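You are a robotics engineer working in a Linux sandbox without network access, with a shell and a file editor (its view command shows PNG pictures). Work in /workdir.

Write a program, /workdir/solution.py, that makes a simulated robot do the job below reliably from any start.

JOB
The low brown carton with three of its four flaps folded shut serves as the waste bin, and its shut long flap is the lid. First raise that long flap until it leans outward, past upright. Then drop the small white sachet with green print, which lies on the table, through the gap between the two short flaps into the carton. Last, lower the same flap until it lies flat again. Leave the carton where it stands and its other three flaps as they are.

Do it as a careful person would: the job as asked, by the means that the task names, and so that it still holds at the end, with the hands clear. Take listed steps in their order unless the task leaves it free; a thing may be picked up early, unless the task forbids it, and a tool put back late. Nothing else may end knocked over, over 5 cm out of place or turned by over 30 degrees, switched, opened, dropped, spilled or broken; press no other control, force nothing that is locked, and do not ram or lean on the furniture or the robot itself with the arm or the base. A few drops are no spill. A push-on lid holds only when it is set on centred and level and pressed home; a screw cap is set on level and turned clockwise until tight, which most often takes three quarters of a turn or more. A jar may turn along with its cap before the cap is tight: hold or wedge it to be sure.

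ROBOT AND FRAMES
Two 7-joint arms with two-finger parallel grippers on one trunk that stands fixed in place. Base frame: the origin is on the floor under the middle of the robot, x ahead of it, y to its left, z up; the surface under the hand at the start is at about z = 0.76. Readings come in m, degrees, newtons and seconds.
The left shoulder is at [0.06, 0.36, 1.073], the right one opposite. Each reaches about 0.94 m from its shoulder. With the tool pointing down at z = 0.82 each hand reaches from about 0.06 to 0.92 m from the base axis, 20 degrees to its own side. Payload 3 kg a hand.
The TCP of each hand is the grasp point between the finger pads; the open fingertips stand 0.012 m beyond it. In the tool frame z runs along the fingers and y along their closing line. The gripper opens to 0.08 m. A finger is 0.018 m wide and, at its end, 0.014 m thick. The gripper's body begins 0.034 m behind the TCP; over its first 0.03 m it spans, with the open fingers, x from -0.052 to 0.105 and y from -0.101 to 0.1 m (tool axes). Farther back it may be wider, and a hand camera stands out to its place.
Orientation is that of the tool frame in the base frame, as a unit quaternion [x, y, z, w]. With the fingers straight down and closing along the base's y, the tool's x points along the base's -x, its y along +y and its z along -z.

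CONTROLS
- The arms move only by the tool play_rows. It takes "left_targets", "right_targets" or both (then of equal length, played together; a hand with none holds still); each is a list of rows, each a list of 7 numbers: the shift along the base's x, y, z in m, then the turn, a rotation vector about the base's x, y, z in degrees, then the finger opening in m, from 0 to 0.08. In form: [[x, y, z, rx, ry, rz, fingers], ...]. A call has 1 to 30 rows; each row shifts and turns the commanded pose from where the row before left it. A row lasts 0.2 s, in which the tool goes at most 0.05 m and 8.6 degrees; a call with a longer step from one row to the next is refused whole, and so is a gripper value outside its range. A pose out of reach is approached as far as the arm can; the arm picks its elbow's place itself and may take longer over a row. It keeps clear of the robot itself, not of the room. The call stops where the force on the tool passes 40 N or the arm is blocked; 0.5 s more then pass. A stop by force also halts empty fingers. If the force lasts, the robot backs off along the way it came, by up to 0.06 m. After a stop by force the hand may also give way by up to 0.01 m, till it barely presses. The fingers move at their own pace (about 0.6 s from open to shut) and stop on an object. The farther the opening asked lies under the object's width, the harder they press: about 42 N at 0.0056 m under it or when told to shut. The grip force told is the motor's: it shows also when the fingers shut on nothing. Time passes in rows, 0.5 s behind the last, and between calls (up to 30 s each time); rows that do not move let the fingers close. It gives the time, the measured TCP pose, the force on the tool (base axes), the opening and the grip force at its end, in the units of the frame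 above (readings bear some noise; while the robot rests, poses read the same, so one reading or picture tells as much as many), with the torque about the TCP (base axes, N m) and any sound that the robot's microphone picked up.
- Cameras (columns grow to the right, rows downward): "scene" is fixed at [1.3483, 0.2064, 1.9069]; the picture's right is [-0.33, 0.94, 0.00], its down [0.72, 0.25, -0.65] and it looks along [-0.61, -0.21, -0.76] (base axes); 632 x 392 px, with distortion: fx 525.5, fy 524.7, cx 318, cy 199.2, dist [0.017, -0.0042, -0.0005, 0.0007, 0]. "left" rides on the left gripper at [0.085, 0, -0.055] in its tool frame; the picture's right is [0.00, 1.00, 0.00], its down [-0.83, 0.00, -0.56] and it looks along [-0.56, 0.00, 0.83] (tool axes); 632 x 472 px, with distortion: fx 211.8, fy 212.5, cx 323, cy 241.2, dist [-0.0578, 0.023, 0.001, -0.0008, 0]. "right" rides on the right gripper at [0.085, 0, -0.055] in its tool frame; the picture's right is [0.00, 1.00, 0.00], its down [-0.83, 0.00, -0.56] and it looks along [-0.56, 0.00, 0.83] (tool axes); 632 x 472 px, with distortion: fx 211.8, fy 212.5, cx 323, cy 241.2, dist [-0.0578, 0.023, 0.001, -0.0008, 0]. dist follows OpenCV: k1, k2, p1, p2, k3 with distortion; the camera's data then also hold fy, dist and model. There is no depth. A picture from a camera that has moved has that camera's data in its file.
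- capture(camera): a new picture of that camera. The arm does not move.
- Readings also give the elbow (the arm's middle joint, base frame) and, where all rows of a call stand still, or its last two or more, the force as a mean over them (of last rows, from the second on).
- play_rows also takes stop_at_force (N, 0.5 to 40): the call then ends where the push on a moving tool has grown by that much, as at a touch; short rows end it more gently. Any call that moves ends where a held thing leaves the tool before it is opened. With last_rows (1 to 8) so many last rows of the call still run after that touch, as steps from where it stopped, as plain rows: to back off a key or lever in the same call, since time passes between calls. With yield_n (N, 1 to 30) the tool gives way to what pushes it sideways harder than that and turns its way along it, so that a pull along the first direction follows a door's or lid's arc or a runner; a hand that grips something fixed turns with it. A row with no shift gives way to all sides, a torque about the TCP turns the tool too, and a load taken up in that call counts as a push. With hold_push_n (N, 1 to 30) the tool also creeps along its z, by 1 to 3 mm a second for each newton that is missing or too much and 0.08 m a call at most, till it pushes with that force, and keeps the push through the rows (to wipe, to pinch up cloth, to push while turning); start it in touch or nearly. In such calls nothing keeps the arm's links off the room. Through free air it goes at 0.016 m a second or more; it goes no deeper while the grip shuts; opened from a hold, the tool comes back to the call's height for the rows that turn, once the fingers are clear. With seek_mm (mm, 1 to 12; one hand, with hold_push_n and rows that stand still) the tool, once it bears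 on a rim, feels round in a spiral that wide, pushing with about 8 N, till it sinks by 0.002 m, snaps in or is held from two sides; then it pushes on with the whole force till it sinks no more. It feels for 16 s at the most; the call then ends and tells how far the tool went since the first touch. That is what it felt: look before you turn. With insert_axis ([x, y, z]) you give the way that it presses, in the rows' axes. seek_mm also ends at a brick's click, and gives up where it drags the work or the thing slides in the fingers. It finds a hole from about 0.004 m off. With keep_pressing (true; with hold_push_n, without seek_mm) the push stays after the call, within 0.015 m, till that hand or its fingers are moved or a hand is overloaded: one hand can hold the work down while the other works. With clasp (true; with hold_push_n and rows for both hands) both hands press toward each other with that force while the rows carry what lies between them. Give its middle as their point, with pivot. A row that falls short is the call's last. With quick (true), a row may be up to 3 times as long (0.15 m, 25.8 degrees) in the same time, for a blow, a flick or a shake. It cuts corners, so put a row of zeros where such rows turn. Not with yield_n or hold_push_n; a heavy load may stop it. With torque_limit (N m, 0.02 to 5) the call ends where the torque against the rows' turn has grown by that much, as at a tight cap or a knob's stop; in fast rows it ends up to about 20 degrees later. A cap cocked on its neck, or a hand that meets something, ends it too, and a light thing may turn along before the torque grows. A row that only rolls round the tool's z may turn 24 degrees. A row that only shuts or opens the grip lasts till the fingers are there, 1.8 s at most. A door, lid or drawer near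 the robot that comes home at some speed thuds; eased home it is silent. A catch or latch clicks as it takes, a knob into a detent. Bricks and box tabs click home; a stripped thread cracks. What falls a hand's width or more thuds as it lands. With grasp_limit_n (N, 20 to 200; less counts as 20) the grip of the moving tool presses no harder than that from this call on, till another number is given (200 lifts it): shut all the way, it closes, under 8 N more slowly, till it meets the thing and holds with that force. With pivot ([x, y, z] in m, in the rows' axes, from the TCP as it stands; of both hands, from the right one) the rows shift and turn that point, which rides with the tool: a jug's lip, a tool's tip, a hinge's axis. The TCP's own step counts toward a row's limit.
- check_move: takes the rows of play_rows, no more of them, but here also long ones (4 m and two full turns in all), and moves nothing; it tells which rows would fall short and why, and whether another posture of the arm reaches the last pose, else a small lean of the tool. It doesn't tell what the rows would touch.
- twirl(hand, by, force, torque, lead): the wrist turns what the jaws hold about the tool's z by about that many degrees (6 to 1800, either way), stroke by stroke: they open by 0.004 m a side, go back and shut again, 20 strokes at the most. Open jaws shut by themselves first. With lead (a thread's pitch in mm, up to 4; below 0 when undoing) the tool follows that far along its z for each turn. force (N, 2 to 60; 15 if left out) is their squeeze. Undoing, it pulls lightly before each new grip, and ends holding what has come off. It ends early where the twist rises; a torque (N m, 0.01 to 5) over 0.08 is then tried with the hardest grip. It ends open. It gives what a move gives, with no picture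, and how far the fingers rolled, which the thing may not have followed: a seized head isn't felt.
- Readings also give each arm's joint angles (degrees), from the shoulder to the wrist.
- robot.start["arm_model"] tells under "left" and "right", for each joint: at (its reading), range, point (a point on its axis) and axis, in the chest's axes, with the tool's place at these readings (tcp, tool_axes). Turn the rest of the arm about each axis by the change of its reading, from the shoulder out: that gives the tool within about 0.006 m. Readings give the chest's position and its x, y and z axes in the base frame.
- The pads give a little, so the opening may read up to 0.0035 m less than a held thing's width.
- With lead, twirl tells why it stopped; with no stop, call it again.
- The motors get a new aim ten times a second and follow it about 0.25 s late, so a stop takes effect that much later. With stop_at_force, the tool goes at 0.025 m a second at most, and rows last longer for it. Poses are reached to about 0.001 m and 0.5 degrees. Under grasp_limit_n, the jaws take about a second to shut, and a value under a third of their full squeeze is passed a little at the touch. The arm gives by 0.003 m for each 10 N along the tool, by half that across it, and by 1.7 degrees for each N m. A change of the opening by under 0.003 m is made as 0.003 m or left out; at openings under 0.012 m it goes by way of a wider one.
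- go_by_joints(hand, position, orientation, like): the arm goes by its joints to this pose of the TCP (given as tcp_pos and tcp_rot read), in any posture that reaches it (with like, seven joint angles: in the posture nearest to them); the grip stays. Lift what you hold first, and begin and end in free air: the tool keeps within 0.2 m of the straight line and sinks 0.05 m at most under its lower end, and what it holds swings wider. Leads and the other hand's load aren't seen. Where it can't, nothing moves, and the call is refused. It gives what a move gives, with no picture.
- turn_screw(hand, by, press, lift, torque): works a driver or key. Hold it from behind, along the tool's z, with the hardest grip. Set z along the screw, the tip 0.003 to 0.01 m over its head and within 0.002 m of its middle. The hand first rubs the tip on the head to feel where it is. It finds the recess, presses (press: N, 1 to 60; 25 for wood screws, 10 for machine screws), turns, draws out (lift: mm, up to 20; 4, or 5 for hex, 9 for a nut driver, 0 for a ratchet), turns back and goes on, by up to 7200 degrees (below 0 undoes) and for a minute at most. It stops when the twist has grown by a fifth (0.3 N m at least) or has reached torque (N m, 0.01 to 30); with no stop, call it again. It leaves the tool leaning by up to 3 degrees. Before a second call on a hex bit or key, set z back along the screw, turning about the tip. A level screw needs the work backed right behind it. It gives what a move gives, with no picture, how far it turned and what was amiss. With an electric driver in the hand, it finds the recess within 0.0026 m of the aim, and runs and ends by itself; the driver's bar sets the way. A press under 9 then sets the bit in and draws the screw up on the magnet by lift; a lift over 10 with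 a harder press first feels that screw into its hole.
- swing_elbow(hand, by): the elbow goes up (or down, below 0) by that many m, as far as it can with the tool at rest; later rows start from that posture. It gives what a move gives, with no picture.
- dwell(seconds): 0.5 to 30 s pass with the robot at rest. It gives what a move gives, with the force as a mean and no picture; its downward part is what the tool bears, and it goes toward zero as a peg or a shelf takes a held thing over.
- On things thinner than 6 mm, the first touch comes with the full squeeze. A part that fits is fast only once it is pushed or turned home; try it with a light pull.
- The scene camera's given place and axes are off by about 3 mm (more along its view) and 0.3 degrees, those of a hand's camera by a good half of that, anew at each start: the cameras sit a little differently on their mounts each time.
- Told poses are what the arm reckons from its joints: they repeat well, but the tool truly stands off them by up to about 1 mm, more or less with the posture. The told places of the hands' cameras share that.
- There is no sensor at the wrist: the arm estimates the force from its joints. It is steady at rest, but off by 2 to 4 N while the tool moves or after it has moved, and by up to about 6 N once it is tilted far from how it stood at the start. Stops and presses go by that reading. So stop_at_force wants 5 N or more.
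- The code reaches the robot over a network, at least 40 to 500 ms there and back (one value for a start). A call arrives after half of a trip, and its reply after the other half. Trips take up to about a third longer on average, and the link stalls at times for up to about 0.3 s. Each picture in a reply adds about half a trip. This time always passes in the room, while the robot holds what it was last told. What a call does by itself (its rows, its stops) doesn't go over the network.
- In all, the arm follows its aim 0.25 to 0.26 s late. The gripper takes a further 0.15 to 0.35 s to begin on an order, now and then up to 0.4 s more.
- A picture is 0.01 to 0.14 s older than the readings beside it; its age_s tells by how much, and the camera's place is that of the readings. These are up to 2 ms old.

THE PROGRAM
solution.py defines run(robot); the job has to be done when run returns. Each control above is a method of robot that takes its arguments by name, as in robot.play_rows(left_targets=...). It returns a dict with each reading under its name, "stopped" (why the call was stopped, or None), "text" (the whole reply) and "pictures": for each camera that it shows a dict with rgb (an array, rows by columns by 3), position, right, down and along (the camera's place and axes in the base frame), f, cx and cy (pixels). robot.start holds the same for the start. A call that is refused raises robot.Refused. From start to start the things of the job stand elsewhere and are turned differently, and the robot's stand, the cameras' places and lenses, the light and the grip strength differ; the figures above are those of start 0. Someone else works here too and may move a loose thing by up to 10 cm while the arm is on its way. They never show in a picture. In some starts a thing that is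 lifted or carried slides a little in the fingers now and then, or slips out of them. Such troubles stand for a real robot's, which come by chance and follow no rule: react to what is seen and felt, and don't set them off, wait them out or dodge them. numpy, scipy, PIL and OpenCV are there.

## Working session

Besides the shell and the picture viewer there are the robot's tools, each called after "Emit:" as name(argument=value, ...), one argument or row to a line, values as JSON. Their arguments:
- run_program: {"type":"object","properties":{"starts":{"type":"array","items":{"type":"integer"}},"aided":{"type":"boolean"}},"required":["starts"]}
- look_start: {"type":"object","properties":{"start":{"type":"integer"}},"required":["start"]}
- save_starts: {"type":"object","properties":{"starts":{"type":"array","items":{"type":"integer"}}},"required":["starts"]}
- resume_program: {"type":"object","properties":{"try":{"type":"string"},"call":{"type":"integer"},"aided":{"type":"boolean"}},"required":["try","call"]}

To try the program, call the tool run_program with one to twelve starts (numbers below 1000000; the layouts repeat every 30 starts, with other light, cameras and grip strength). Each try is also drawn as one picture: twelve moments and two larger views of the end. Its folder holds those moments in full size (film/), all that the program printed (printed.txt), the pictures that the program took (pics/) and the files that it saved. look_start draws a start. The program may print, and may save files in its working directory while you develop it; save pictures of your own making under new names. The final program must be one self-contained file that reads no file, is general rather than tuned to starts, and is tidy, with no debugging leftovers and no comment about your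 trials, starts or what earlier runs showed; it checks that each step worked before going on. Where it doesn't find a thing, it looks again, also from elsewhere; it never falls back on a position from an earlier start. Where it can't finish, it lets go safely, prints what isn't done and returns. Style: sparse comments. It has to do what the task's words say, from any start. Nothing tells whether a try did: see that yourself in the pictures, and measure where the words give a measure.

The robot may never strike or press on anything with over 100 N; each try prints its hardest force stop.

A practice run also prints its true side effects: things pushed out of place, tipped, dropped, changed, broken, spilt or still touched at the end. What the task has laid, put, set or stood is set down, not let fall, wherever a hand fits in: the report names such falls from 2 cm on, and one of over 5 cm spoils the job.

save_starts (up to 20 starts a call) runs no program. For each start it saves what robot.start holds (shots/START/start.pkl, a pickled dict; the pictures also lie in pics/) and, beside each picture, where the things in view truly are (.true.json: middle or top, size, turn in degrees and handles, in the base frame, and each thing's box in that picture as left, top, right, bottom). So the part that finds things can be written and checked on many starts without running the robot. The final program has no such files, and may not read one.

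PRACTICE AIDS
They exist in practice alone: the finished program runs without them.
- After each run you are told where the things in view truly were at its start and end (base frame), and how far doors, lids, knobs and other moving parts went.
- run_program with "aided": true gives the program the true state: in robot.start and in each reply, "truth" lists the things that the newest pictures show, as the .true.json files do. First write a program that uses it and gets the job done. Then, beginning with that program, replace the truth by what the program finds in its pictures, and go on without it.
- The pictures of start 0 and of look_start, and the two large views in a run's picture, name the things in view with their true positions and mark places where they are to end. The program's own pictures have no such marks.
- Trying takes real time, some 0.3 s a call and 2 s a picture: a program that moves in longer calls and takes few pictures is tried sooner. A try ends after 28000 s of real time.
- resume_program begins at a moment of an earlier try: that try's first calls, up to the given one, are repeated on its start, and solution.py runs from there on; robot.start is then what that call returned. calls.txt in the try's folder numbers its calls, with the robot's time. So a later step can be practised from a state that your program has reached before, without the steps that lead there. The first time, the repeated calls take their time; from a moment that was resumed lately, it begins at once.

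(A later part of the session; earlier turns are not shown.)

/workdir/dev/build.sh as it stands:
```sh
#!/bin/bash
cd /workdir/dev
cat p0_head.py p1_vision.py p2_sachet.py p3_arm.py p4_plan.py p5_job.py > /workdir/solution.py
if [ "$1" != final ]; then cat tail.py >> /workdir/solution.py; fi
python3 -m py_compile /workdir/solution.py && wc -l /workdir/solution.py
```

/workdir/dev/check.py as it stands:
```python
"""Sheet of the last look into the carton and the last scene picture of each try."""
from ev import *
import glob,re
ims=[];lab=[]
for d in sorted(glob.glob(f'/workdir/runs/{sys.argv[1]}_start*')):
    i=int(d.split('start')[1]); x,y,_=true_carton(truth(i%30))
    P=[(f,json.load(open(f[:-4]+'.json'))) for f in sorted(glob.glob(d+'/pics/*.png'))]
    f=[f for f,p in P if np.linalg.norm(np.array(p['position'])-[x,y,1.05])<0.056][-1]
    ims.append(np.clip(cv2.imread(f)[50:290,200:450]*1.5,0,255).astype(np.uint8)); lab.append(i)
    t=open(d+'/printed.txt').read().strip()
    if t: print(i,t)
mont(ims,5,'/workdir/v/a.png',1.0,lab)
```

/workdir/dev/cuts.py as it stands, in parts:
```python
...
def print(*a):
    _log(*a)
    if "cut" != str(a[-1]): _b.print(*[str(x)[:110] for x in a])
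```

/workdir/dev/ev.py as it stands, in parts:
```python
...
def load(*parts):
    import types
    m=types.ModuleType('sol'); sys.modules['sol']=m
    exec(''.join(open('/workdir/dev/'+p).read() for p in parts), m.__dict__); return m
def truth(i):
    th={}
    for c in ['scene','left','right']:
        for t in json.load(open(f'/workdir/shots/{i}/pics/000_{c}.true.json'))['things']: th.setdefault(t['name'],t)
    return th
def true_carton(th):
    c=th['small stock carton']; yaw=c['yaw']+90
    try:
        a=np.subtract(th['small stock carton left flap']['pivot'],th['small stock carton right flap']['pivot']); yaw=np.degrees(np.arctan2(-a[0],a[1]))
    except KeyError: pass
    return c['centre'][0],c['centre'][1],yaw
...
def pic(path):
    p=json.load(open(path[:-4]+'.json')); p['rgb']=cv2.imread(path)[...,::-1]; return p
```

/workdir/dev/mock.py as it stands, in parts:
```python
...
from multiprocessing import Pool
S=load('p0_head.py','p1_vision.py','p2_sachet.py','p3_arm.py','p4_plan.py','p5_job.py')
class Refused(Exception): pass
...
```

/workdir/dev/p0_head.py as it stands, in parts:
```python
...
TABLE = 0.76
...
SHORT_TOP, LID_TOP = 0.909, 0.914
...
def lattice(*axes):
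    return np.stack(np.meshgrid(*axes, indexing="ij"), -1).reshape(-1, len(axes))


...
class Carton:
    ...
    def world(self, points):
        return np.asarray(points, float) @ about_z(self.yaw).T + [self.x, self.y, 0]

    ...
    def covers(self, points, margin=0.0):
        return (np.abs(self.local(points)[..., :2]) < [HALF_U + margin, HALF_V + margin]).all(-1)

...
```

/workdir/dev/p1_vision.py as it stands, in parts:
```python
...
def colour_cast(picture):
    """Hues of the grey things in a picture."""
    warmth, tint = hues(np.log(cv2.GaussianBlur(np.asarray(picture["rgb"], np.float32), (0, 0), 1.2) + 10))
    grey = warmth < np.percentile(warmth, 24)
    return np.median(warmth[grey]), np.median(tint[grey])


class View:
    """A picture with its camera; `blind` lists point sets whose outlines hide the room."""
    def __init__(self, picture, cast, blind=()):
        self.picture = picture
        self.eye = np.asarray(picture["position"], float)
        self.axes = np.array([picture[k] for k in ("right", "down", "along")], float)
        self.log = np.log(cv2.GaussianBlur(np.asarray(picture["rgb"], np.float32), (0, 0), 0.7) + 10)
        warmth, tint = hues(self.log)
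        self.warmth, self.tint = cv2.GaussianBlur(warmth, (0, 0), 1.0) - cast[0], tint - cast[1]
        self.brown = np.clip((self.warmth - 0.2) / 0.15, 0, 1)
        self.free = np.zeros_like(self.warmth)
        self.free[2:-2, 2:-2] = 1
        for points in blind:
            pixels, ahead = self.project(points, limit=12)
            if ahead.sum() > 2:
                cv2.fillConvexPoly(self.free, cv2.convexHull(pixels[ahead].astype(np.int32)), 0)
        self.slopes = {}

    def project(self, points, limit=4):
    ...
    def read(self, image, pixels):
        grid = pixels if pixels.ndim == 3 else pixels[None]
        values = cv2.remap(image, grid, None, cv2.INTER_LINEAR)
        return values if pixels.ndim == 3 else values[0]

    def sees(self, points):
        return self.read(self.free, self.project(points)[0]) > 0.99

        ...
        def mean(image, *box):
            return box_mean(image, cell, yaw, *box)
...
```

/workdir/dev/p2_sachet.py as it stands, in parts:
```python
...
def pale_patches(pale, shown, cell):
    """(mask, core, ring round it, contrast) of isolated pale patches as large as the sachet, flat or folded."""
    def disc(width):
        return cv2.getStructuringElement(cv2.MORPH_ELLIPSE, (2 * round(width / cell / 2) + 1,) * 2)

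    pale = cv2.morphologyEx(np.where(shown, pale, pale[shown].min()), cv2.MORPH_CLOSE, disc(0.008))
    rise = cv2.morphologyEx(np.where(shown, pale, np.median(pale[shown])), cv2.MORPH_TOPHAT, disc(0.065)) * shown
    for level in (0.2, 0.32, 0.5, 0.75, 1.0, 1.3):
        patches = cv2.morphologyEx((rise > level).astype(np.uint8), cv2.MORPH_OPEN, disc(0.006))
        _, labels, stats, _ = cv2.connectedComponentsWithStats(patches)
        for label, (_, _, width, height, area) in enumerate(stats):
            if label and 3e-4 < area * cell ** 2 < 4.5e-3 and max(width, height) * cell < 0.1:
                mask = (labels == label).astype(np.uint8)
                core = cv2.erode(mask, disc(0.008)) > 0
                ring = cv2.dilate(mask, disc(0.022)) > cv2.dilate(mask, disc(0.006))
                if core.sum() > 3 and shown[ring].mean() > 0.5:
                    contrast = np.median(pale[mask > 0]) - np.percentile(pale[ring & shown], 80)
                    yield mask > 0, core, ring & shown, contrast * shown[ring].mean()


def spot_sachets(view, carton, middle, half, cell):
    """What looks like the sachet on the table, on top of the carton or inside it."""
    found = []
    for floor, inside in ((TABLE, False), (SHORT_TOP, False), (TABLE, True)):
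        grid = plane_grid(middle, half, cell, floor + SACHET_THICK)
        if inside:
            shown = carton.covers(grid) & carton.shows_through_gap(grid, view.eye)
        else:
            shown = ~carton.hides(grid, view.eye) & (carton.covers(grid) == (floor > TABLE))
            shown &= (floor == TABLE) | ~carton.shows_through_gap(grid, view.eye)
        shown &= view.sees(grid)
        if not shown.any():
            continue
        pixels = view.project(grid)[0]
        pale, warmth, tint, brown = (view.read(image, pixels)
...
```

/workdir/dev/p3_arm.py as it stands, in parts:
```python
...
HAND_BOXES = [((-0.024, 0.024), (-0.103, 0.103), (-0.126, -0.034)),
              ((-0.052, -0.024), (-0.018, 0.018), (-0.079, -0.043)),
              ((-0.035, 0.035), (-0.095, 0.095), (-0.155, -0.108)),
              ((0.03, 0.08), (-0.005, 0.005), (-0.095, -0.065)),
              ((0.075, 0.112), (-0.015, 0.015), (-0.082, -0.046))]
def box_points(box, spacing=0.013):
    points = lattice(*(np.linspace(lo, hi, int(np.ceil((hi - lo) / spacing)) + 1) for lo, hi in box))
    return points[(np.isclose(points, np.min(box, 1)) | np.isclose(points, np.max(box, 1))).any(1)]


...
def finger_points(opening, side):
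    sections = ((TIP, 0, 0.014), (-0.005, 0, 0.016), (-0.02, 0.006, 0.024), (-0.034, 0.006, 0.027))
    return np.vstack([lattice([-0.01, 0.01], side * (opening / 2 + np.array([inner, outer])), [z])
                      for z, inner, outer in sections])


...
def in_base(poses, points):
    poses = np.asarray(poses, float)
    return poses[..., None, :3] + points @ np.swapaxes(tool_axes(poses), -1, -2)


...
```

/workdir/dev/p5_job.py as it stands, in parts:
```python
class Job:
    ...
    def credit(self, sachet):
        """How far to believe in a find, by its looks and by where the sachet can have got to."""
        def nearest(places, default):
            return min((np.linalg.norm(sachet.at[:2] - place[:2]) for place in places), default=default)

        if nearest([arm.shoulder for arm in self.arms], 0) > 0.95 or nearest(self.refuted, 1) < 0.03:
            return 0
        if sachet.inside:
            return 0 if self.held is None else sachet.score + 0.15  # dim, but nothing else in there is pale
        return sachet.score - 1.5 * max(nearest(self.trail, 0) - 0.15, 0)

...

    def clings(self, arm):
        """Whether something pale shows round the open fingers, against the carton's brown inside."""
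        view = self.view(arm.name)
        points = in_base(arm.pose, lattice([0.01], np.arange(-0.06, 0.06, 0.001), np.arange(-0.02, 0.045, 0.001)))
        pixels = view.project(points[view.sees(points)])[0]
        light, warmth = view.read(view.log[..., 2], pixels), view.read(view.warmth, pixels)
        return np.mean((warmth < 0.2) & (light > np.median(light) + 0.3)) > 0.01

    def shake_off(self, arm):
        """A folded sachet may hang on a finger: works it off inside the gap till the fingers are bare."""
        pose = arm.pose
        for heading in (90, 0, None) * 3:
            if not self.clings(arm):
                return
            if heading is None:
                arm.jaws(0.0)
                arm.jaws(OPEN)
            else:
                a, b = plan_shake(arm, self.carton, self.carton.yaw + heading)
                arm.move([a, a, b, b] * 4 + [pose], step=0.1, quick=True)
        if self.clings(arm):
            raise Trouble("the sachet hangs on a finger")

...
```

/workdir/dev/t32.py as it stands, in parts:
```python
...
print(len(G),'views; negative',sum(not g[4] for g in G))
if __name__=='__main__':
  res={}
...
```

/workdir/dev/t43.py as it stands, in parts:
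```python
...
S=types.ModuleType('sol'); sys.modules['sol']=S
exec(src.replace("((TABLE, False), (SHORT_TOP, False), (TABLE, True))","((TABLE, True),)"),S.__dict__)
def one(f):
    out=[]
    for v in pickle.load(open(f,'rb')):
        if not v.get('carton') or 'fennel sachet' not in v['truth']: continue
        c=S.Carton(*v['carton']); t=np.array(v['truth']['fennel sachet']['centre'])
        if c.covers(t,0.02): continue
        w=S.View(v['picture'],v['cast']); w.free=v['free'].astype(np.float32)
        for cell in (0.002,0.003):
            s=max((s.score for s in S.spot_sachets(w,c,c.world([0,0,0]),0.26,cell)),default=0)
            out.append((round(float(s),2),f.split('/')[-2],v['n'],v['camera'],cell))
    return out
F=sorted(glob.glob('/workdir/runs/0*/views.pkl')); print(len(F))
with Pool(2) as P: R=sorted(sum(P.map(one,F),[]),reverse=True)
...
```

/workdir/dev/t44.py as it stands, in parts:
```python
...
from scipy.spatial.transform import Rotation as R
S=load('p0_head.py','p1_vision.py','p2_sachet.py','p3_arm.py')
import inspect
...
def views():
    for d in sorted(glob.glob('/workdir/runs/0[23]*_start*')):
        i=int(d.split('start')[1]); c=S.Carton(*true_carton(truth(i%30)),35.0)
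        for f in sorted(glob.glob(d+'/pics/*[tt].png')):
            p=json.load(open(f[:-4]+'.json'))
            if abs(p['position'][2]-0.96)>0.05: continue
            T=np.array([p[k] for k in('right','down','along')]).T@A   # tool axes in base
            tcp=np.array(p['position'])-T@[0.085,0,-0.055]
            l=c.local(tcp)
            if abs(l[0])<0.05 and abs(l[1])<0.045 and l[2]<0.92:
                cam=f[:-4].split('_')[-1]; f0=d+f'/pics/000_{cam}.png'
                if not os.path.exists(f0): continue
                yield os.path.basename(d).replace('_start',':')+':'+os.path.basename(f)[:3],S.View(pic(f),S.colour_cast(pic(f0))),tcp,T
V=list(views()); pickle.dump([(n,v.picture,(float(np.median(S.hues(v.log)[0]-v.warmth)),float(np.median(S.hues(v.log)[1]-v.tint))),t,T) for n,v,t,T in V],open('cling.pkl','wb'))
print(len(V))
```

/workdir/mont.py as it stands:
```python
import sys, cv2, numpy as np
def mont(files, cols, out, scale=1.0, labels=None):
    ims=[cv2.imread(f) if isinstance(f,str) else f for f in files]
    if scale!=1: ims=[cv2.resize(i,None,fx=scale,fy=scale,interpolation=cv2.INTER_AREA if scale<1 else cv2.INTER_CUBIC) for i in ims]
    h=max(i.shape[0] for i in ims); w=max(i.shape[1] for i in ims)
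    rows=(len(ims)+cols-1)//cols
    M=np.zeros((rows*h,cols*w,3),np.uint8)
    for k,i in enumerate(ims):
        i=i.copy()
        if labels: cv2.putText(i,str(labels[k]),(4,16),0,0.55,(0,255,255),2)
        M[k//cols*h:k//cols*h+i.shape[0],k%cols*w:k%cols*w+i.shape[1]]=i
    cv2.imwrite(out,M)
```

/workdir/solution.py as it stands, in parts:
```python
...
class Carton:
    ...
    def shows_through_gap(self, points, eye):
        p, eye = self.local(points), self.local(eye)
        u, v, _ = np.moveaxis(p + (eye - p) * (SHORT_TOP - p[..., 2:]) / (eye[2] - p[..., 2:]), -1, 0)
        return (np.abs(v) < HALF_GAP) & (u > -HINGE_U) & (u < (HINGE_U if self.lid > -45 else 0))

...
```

View /workdir/v/b.png

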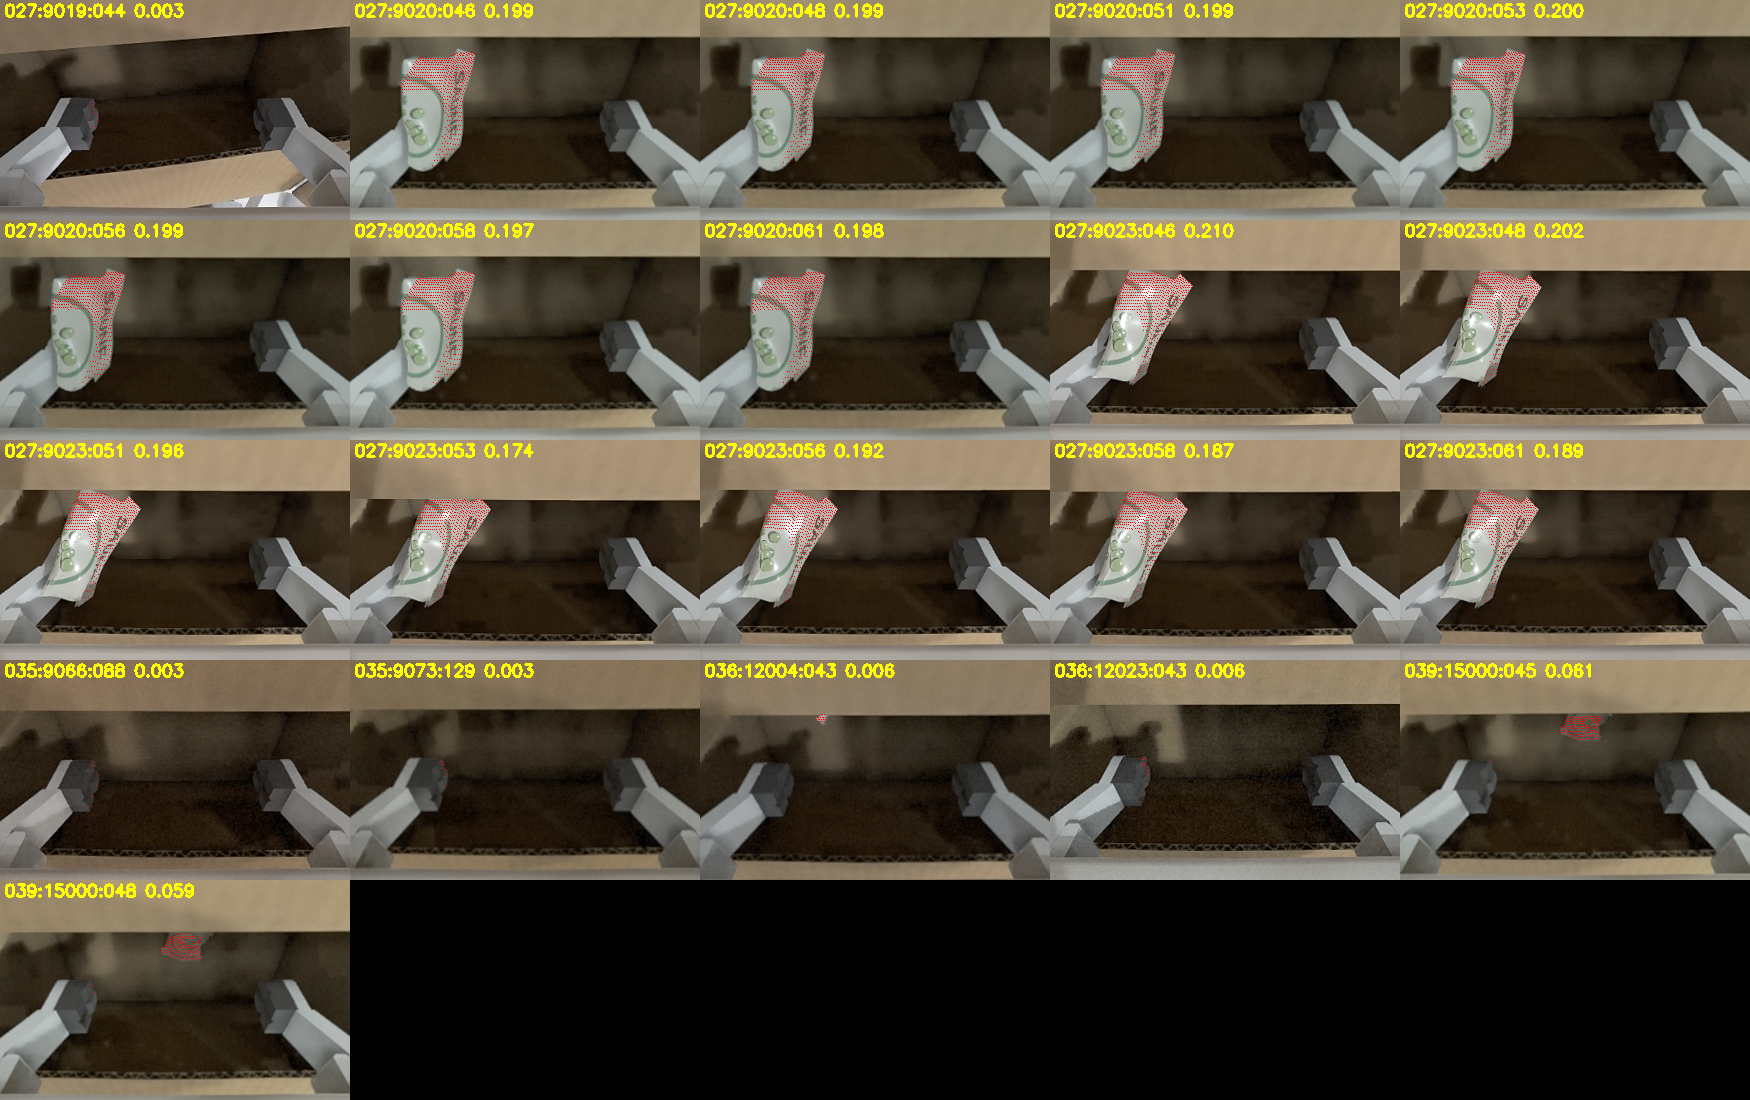

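```bash
cd /workdir/dev; python3 - <<'E'
s=open('t44.py').read()
s=s.replace("if not os.path.exists(f0): continue","if not os.path.exists(f0) or d.split('/')[-1][:3] in ('023','024','025','026','028','029','031','032','033','034'): f0=sorted(glob.glob(f'/workdir/runs/02[27]_start{i}/pics/000_{cam}.png'))[0]")
open('t44.py','w').write(s)
E
python3 t44.py; cat > t45.py <<'E'
from ev import *
S=load('p0_head.py','p1_vision.py','p2_sachet.py','p3_arm.py')
V=pickle.load(open('cling.pkl','rb')); ims=[];lab=[];neg=[];seen={}
ys,zs=np.arange(-0.06,0.06,0.001),np.arange(-0.02,0.045,0.001)
for n,p,cast,t,T in V:
    parts=[S.finger_points(0.08,s)*[1.15,1,1] for s in(-1,1)]+[S.box_points(S.HAND_BOXES[0])]
    v=S.View(p,cast,[t+q@T.T for q in parts])
    L=S.lattice([0.01],ys,zs); pts=(t+L@T.T); ok=v.sees(pts); px=v.project(pts[ok])[0]; L=L[ok]
    light,warm=v.read(v.log[...,2],px),v.read(v.warmth,px)
    m=(warm<0.2)&(light>np.median(light)+0.3)
    near=(np.abs(L[:,1])>0.025)&(L[:,2]<0.025)
    a,b=m.mean(),m[near].mean()
    if a>0.004:
        k=n[:n.rindex(':')]; seen.setdefault(k,[]).append((round(float(a),3),round(float(b),3)))
        if len(seen[k])==1:
            im=np.ascontiguousarray(p['rgb'][...,::-1]).copy(); im=(255*(im/255.)**0.7).astype(np.uint8)
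            for x,y in px[near][::3]: im[int(y),int(x)]=(255,0,0)
            for x,y in px[m&near]: im[int(y),int(x)]=(0,0,255)
            ims.append(im[200:420,150:500]); lab.append(n+' %.3f'%b)
    else: neg.append(b)
for k,v in seen.items(): print(k,len(v),'old',min(x[0] for x in v),'band',min(x[1] for x in v),max(x[1] for x in v))
print(len(neg),max(neg))
mont(ims,4,'/workdir/v/b.png',1.0,lab)
E
python3 t45.py
```

```text
143
024:9004 2 old 0.225 band 0.418 0.42
025:9002 3 old 0.093 band 0.264 0.269
027:9020 7 old 0.197 band 0.433 0.437
027:9023 7 old 0.174 band 0.36 0.38
028:9020 1 old 0.124 band 0.0 0.0
029:9023 2 old 0.154 band 0.0 0.367
031:9020 1 old 0.2 band 0.439 0.439
032:9023 3 old 0.186 band 0.306 0.38
033:9004 1 old 0.225 band 0.42 0.42
034:9002 1 old 0.093 band 0.264 0.264
036:12004 1 old 0.006 band 0.0 0.0
036:12023 1 old 0.006 band 0.028 0.028
039:15000 10 old 0.052 band 0.003 0.005
103 0.014264264264264264
```

View /workdir/v/b.png

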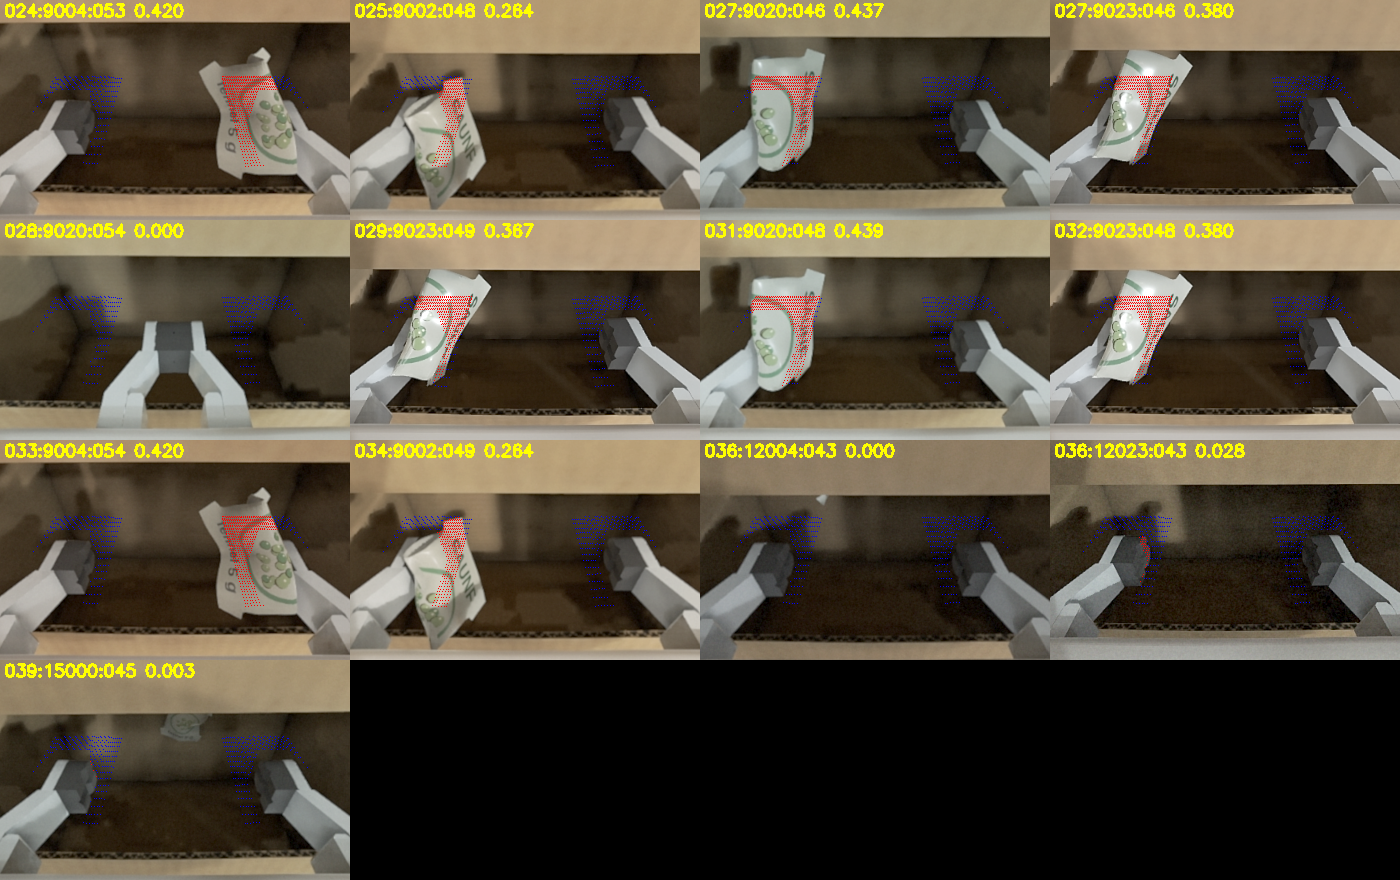

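```bash
cd /workdir/dev; python3 - <<'E'
s=open('p5_job.py').read()
i=s.index("    def clings(self, arm):"); j=s.index("    def shake_off(self, arm):")
s=s[:i]+'''    def clings(self, arm):
        """Whether something pale shows right beside the open fingers, against the carton's brown inside."""
        view = self.view(arm.name)
        points = lattice([0.01], np.arange(-0.06, 0.06, 0.001), np.arange(-0.02, 0.045, 0.001))
        points = points[view.sees(in_base(arm.pose, points))]
        pixels = view.project(in_base(arm.pose, points))[0]
        light, warmth = view.read(view.log[..., 2], pixels), view.read(view.warmth, pixels)
        pale = (warmth < 0.2) & (light > np.median(light) + 0.3)
        return pale[(np.abs(points[:, 1]) > 0.025) & (points[:, 2] < 0.025)].mean() > 0.06

'''+s[j:]
open('p5_job.py','w').write(s)
E
cat > t46.py <<'E'
from ev import *
import glob,types,os
from multiprocessing import Pool
cv2.setNumThreads(1)
src=''.join(open('/workdir/dev/'+p).read() for p in ('p0_head.py','p1_vision.py','p2_sachet.py'))
src=src.replace("((TABLE, False), (SHORT_TOP, False), (TABLE, True))","((TABLE, True),)")
def module(margin,ringmin):
    S=types.ModuleType('sol'); sys.modules['sol']=S
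    exec(src.replace("shown = carton.covers(grid) & carton.shows",f"shown = carton.covers(grid, {margin}) & carton.shows").replace("shown[ring].mean() > 0.5",f"shown[ring].mean() > {ringmin}"),S.__dict__); return S
def pos(arg):
    S=module(*arg); out={}
    for d in sorted(glob.glob('/workdir/runs/03[6-9]_start*')+glob.glob('/workdir/runs/021_start*')):
        i=int(d.split('start')[1]); c=S.Carton(*true_carton(truth(i%30)),35.0)
        for f in sorted(glob.glob(d+'/pics/*t.png')):
            p=json.load(open(f[:-4]+'.json'))
            if np.linalg.norm(np.array(p['position'])-c.world([0,0,1.05]))<0.056:
                cam=f[:-4].split('_')[-1]; w=S.View(pic(f),S.colour_cast(pic(d+f'/pics/000_{cam}.png')))
                out.setdefault(i,[]).append(round(max((float(s.score) for s in S.spot_sachets(w,c,c.world([0,0,0]),0.26,0.002)),default=0),2))
    return arg,len(out),{k:v for k,v in out.items() if v[0]<0.75}
def neg(a):
    arg,f=a; S=module(*arg); out=[]
    for v in pickle.load(open(f,'rb')):
        if not v.get('carton') or 'fennel sachet' not in v['truth']: continue
        c=S.Carton(*v['carton']); t=np.array(v['truth']['fennel sachet']['centre'])
        if c.covers(t,0.02): continue
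        w=S.View(v['picture'],v['cast']); w.free=v['free'].astype(np.float32)
        s=max((s.score for s in S.spot_sachets(w,c,c.world([0,0,0]),0.26,0.002 if v['n']%2 else 0.003)),default=0)
        out.append((round(float(s),2),f.split('/')[-2],v['n'],v['camera']))
    return out
if __name__=='__main__':
    args=eval(sys.argv[1])
    with Pool(2) as P:
        for r in P.map(pos,args): print(r)
        if len(sys.argv)>2:
            F=sorted(glob.glob('/workdir/runs/0*/views.pkl'))
            for arg in args: print(arg,sorted(sum(P.map(neg,[(arg,f) for f in F]),[]),reverse=True)[:5])
E
timeout 570 python3 t46.py "[(0,0.5),(0.02,0.5),(0.03,0.5),(0.03,0.4)]" neg
```

```text
((0, 0.5), 49, {12007: [0.55, 0.93], 12028: [0, 0, 0.57], 15007: [0, 0, 0]})
((0.02, 0.5), 49, {12007: [0.55, 0.93], 12028: [0, 0, 0.8], 15007: [0.59, 0.48, 0]})
((0.03, 0.5), 49, {12007: [0.55, 0.93], 12028: [0, 0, 0.82], 15007: [0.59, 0.48, 0]})
((0.03, 0.4), 49, {12007: [0.55, 0.93], 12028: [0, 0, 0.82], 15007: [0.59, 0.48, 0]})
(0, 0.5) [(0.22, '027_start9020', 14, 'right'), (0.13, '035_start9077', 7, 'left'), (0.0, '035_start9082', 38, 'left'), (0.0, '035_start9082', 37, 'right'), (0.0, '035_start9082', 36, 'scene')]
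(0.02, 0.5) [(0.46, '011_start68', 29, 'right'), (0.4, '020_start209', 21, 'scene'), (0.37, '011_start68', 43, 'right'), (0.32, '030_start9044', 21, 'scene'), (0.22, '027_start9020', 14, 'right')]
(0.03, 0.5) [(0.35, '011_start68', 29, 'right'), (0.31, '030_start9044', 21, 'scene'), (0.23, '011_start68', 46, 'right'), (0.22, '027_start9020', 14, 'right'), (0.22, '020_start209', 21, 'scene')]
(0.03, 0.4) [(0.6, '030_start9044', 21, 'scene'), (0.51, '030_start9020', 14, 'right'), (0.51, '027_start9023', 4, 'right'), (0.49, '016_start97', 7, 'right'), (0.46, '030_start9023', 14, 'right')]
```

```bash
cd /workdir/dev; python3 - <<'E'
s=open('p2_sachet.py').read()
old="shown = carton.covers(grid) & carton.shows_through_gap(grid, view.eye)"
assert old in s
open('p2_sachet.py','w').write(s.replace(old,"shown = carton.covers(grid, 0.03) & carton.shows_through_gap(grid, view.eye)"))
s=open('p5_job.py').read()
open('p5_job.py','w').write(s.replace("sachet.score + 0.15 ","sachet.score + 0.1 "))
E
./build.sh final; diff final_v4.py ../solution.py; cp ../solution.py final_v5.py; cat mkres.py; head -3 ../runs/034_start9002/calls.txt; cat ../runs/034_start9002/printed.txt | head; ls ../runs/034_start9002; grep -n "dwell\|resum" ../runs/034_start9002/calls.txt; sed -n 33,42p ../runs/022_start9002/calls.txt | tr '\n' ';'; echo;  sed -n 33,44p ../runs/034_start9002/calls.txt | tr '\n' ';'
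```

```text
1104 /workdir/solution.py
362c362
<             shown = carton.covers(grid) & carton.shows_through_gap(grid, view.eye)
---
>             shown = carton.covers(grid, 0.03) & carton.shows_through_gap(grid, view.eye)
870c870
<             return 0 if self.held is None else sachet.score + 0.15  # dim, but nothing else in there is pale
---
>             return 0 if self.held is None else sachet.score + 0.1  # dim, but nothing else in there is pale
1003c1003
<         """Whether something pale shows round the open fingers, against the carton's brown inside."""
---
>         """Whether something pale shows right beside the open fingers, against the carton's brown inside."""
1005,1006c1005,1007
<         points = in_base(arm.pose, lattice([0.01], np.arange(-0.06, 0.06, 0.001), np.arange(-0.02, 0.045, 0.001)))
<         pixels = view.project(points[view.sees(points)])[0]
---
>         points = lattice([0.01], np.arange(-0.06, 0.06, 0.001), np.arange(-0.02, 0.045, 0.001))
>         points = points[view.sees(in_base(arm.pose, points))]
>         pixels = view.project(in_base(arm.pose, points))[0]
1008c1009,1010
<         return np.mean((warmth < 0.2) & (light > np.median(light) + 0.3)) > 0.01
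---
>         pale = (warmth < 0.2) & (light > np.median(light) + 0.3)
>         return pale[(np.abs(points[:, 1]) > 0.025) & (points[:, 2] < 0.025)].mean() > 0.06
from ev import *
import subprocess
S=load('p0_head.py','p1_vision.py','p2_sachet.py')
subprocess.run(['/workdir/dev/build.sh'])
T={}
for d,i in (('022_start9004',4),('022_start9002',2),('027_start9020',20),('027_start9023',23)):
    T[tuple(map(float,true_carton(truth(i))))]={c:tuple(map(float,S.colour_cast(pic(f'/workdir/runs/{d}/pics/000_{c}.png')))) for c in ('scene','left','right')}
st=start(4)
open('/workdir/solution.py','a').write(f'''

_CASES={T!r}
_MODEL={json.loads(json.dumps(st["arm_model"],default=lambda a:np.asarray(a).tolist()))!r}
def run(robot):
    spy=_Spy(robot); spy.start=dict(robot.start,arm_model=_MODEL,pictures={{}}); spy.start["chest position"]=[0,0,1.073]
    job=Job(spy); arm=job.arms[0]
    key=min(_CASES,key=lambda k:np.hypot(k[0]-arm.pose[0],k[1]-arm.pose[1]))
    job.casts=_CASES[key]; job.carton=Carton(*key,35.0); job.held=np.zeros(3); job.trail=[arm.pose[:2],arm.rest[:2]]
    job.shake_off(arm); job.dropped=True; arm.draw_back(0.12); job.work()
    _b.print([l.strip()[:70] for l in _L if "clings" in l or "spot" in l])
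''')
1 4.6 s play_rows
2 7.9 s play_rows
3 8.2 s capture
['clings True', 'clings False', 'spot [ 0.59  -0.137  0.76 ] yaw 87 [0.062 0.037] 0.90 inside']
calls.txt
film
film.png
pics
printed.txt
solution.py
33 67.2 s capture;34 73.9 s play_rows;35 75.7 s play_rows;36 78.3 s play_rows;37 80.6 s play_rows;38 84.9 s play_rows;39 88.0 s play_rows;40 88.3 s capture;41 89.8 s play_rows;42 90.2 s capture;
33 67.2 s capture;34 73.9 s play_rows;35 75.7 s play_rows;36 76.1 s capture;37 80.6 s play_rows;38 80.9 s capture;39 83.2 s play_rows;40 87.5 s play_rows;41 91.3 s play_rows;42 91.7 s capture;43 95.1 s play_rows;44 95.5 s capture;
```

```bash
cd /workdir/dev; python3 mkres.py; sed -n 33,38p ../runs/032_start9023/calls.txt | tr '\n' ';'; echo; sed -n 33,39p ../runs/027_start9023/calls.txt | tr '\n' ';'
```

```text
1159 /workdir/solution.py
33 75.5 s play_rows;34 77.4 s play_rows;35 77.8 s capture;36 82.2 s play_rows;37 82.6 s capture;38 88.0 s play_rows;
33 75.5 s play_rows;34 77.4 s play_rows;35 77.8 s capture;36 79.0 s play_rows;37 79.4 s capture;38 83.9 s play_rows;39 84.3 s capture;
```

Emit:
resume_program(
  try="022_start9002",
  call=35,
)

```text
start 9002: the program ran to its end; ended at 120 s after 18 calls; force stops 0; side effects: none; picture: runs/040_start9002/film.png
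truly, at the start (base frame, m): small stock carton back flap middle [0.657, -0.177, 0.912], turned to -90.0 degrees (shut -90.0, open 60.0); fennel sachet middle [0.751, 0.092, 0.763]; small stock carton middle [0.588, -0.171, 0.833], turned -95.0 degrees; small stock carton right flap middle [0.577, -0.289, 0.907], turned to -90.0 degrees (shut -90.0, open 60.0); small stock carton front flap middle [0.393, -0.153, 0.946], turned to 60.0 degrees (shut -90.0, open 60.0); small stock carton left flap middle [0.599, -0.053, 0.907], turned to -90.0 degrees (shut -90.0, open 60.0)
truly, at the end (base frame, m): small stock carton back flap middle [0.657, -0.178, 0.912], turned to -90.0 degrees (shut -90.0, open 60.0); small stock carton middle [0.588, -0.171, 0.833], turned -95.0 degrees; small stock carton right flap middle [0.577, -0.289, 0.907], turned to -90.0 degrees (shut -90.0, open 60.0); small stock carton front flap middle [0.393, -0.153, 0.946], turned to 60.0 degrees (shut -90.0, open 60.0)
truly, parts that move: small stock carton back flap turns from -90 (shut) to 60 (open) degrees: -90 at the start, -90 to 36.7 on the way, -90 at the end; small stock carton right flap turns from -90 (shut) to 60 (open) degrees: -90 at the start, -90 to -90 on the way, -90 at the end; small stock carton front flap turns from -90 (shut) to 60 (open) degrees: 60 at the start, 60 to 60 on the way, 60 at the end; small stock carton left flap turns from -90 (shut) to 60 (open) degrees: -90 at the start, -90 to -90 on the way, -90 at the end
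['clings True', 'clings False', 'spot [ 0.602 -0.153  0.76 ] yaw 78 [0.057 0.041] 0.96 inside']
```

```bash
cd /workdir/dev; ./build.sh final; md5sum ../solution.py final_v5.py; python3 - <<'E'
s=open('check.py').read()
s=s.replace("    f=[f for f,p in P if np.linalg.norm(np.array(p['position'])-[x,y,1.05])<0.056][-1]\n","    f=[f for f,p in P if np.linalg.norm(np.array(p['position'])-[x,y,1.05])<0.056]\n    if not f: print(i,'no close look'); continue\n    f=f[-1]\n")
s=s.replace("cv2.imread(f)[50:290,200:450]","cv2.imread(f)[20:300,170:470]")
open('check.py','w').write(s)
E
python3 check.py 039
```

```text
1104 /workdir/solution.py
78b1f48e12f97285e4cf6b9dbea1c32c  ../solution.py
78b1f48e12f97285e4cf6b9dbea1c32c  final_v5.py
15000 no close look
15007 The sachet was let go in the gap, but could not be seen inside the carton.
```

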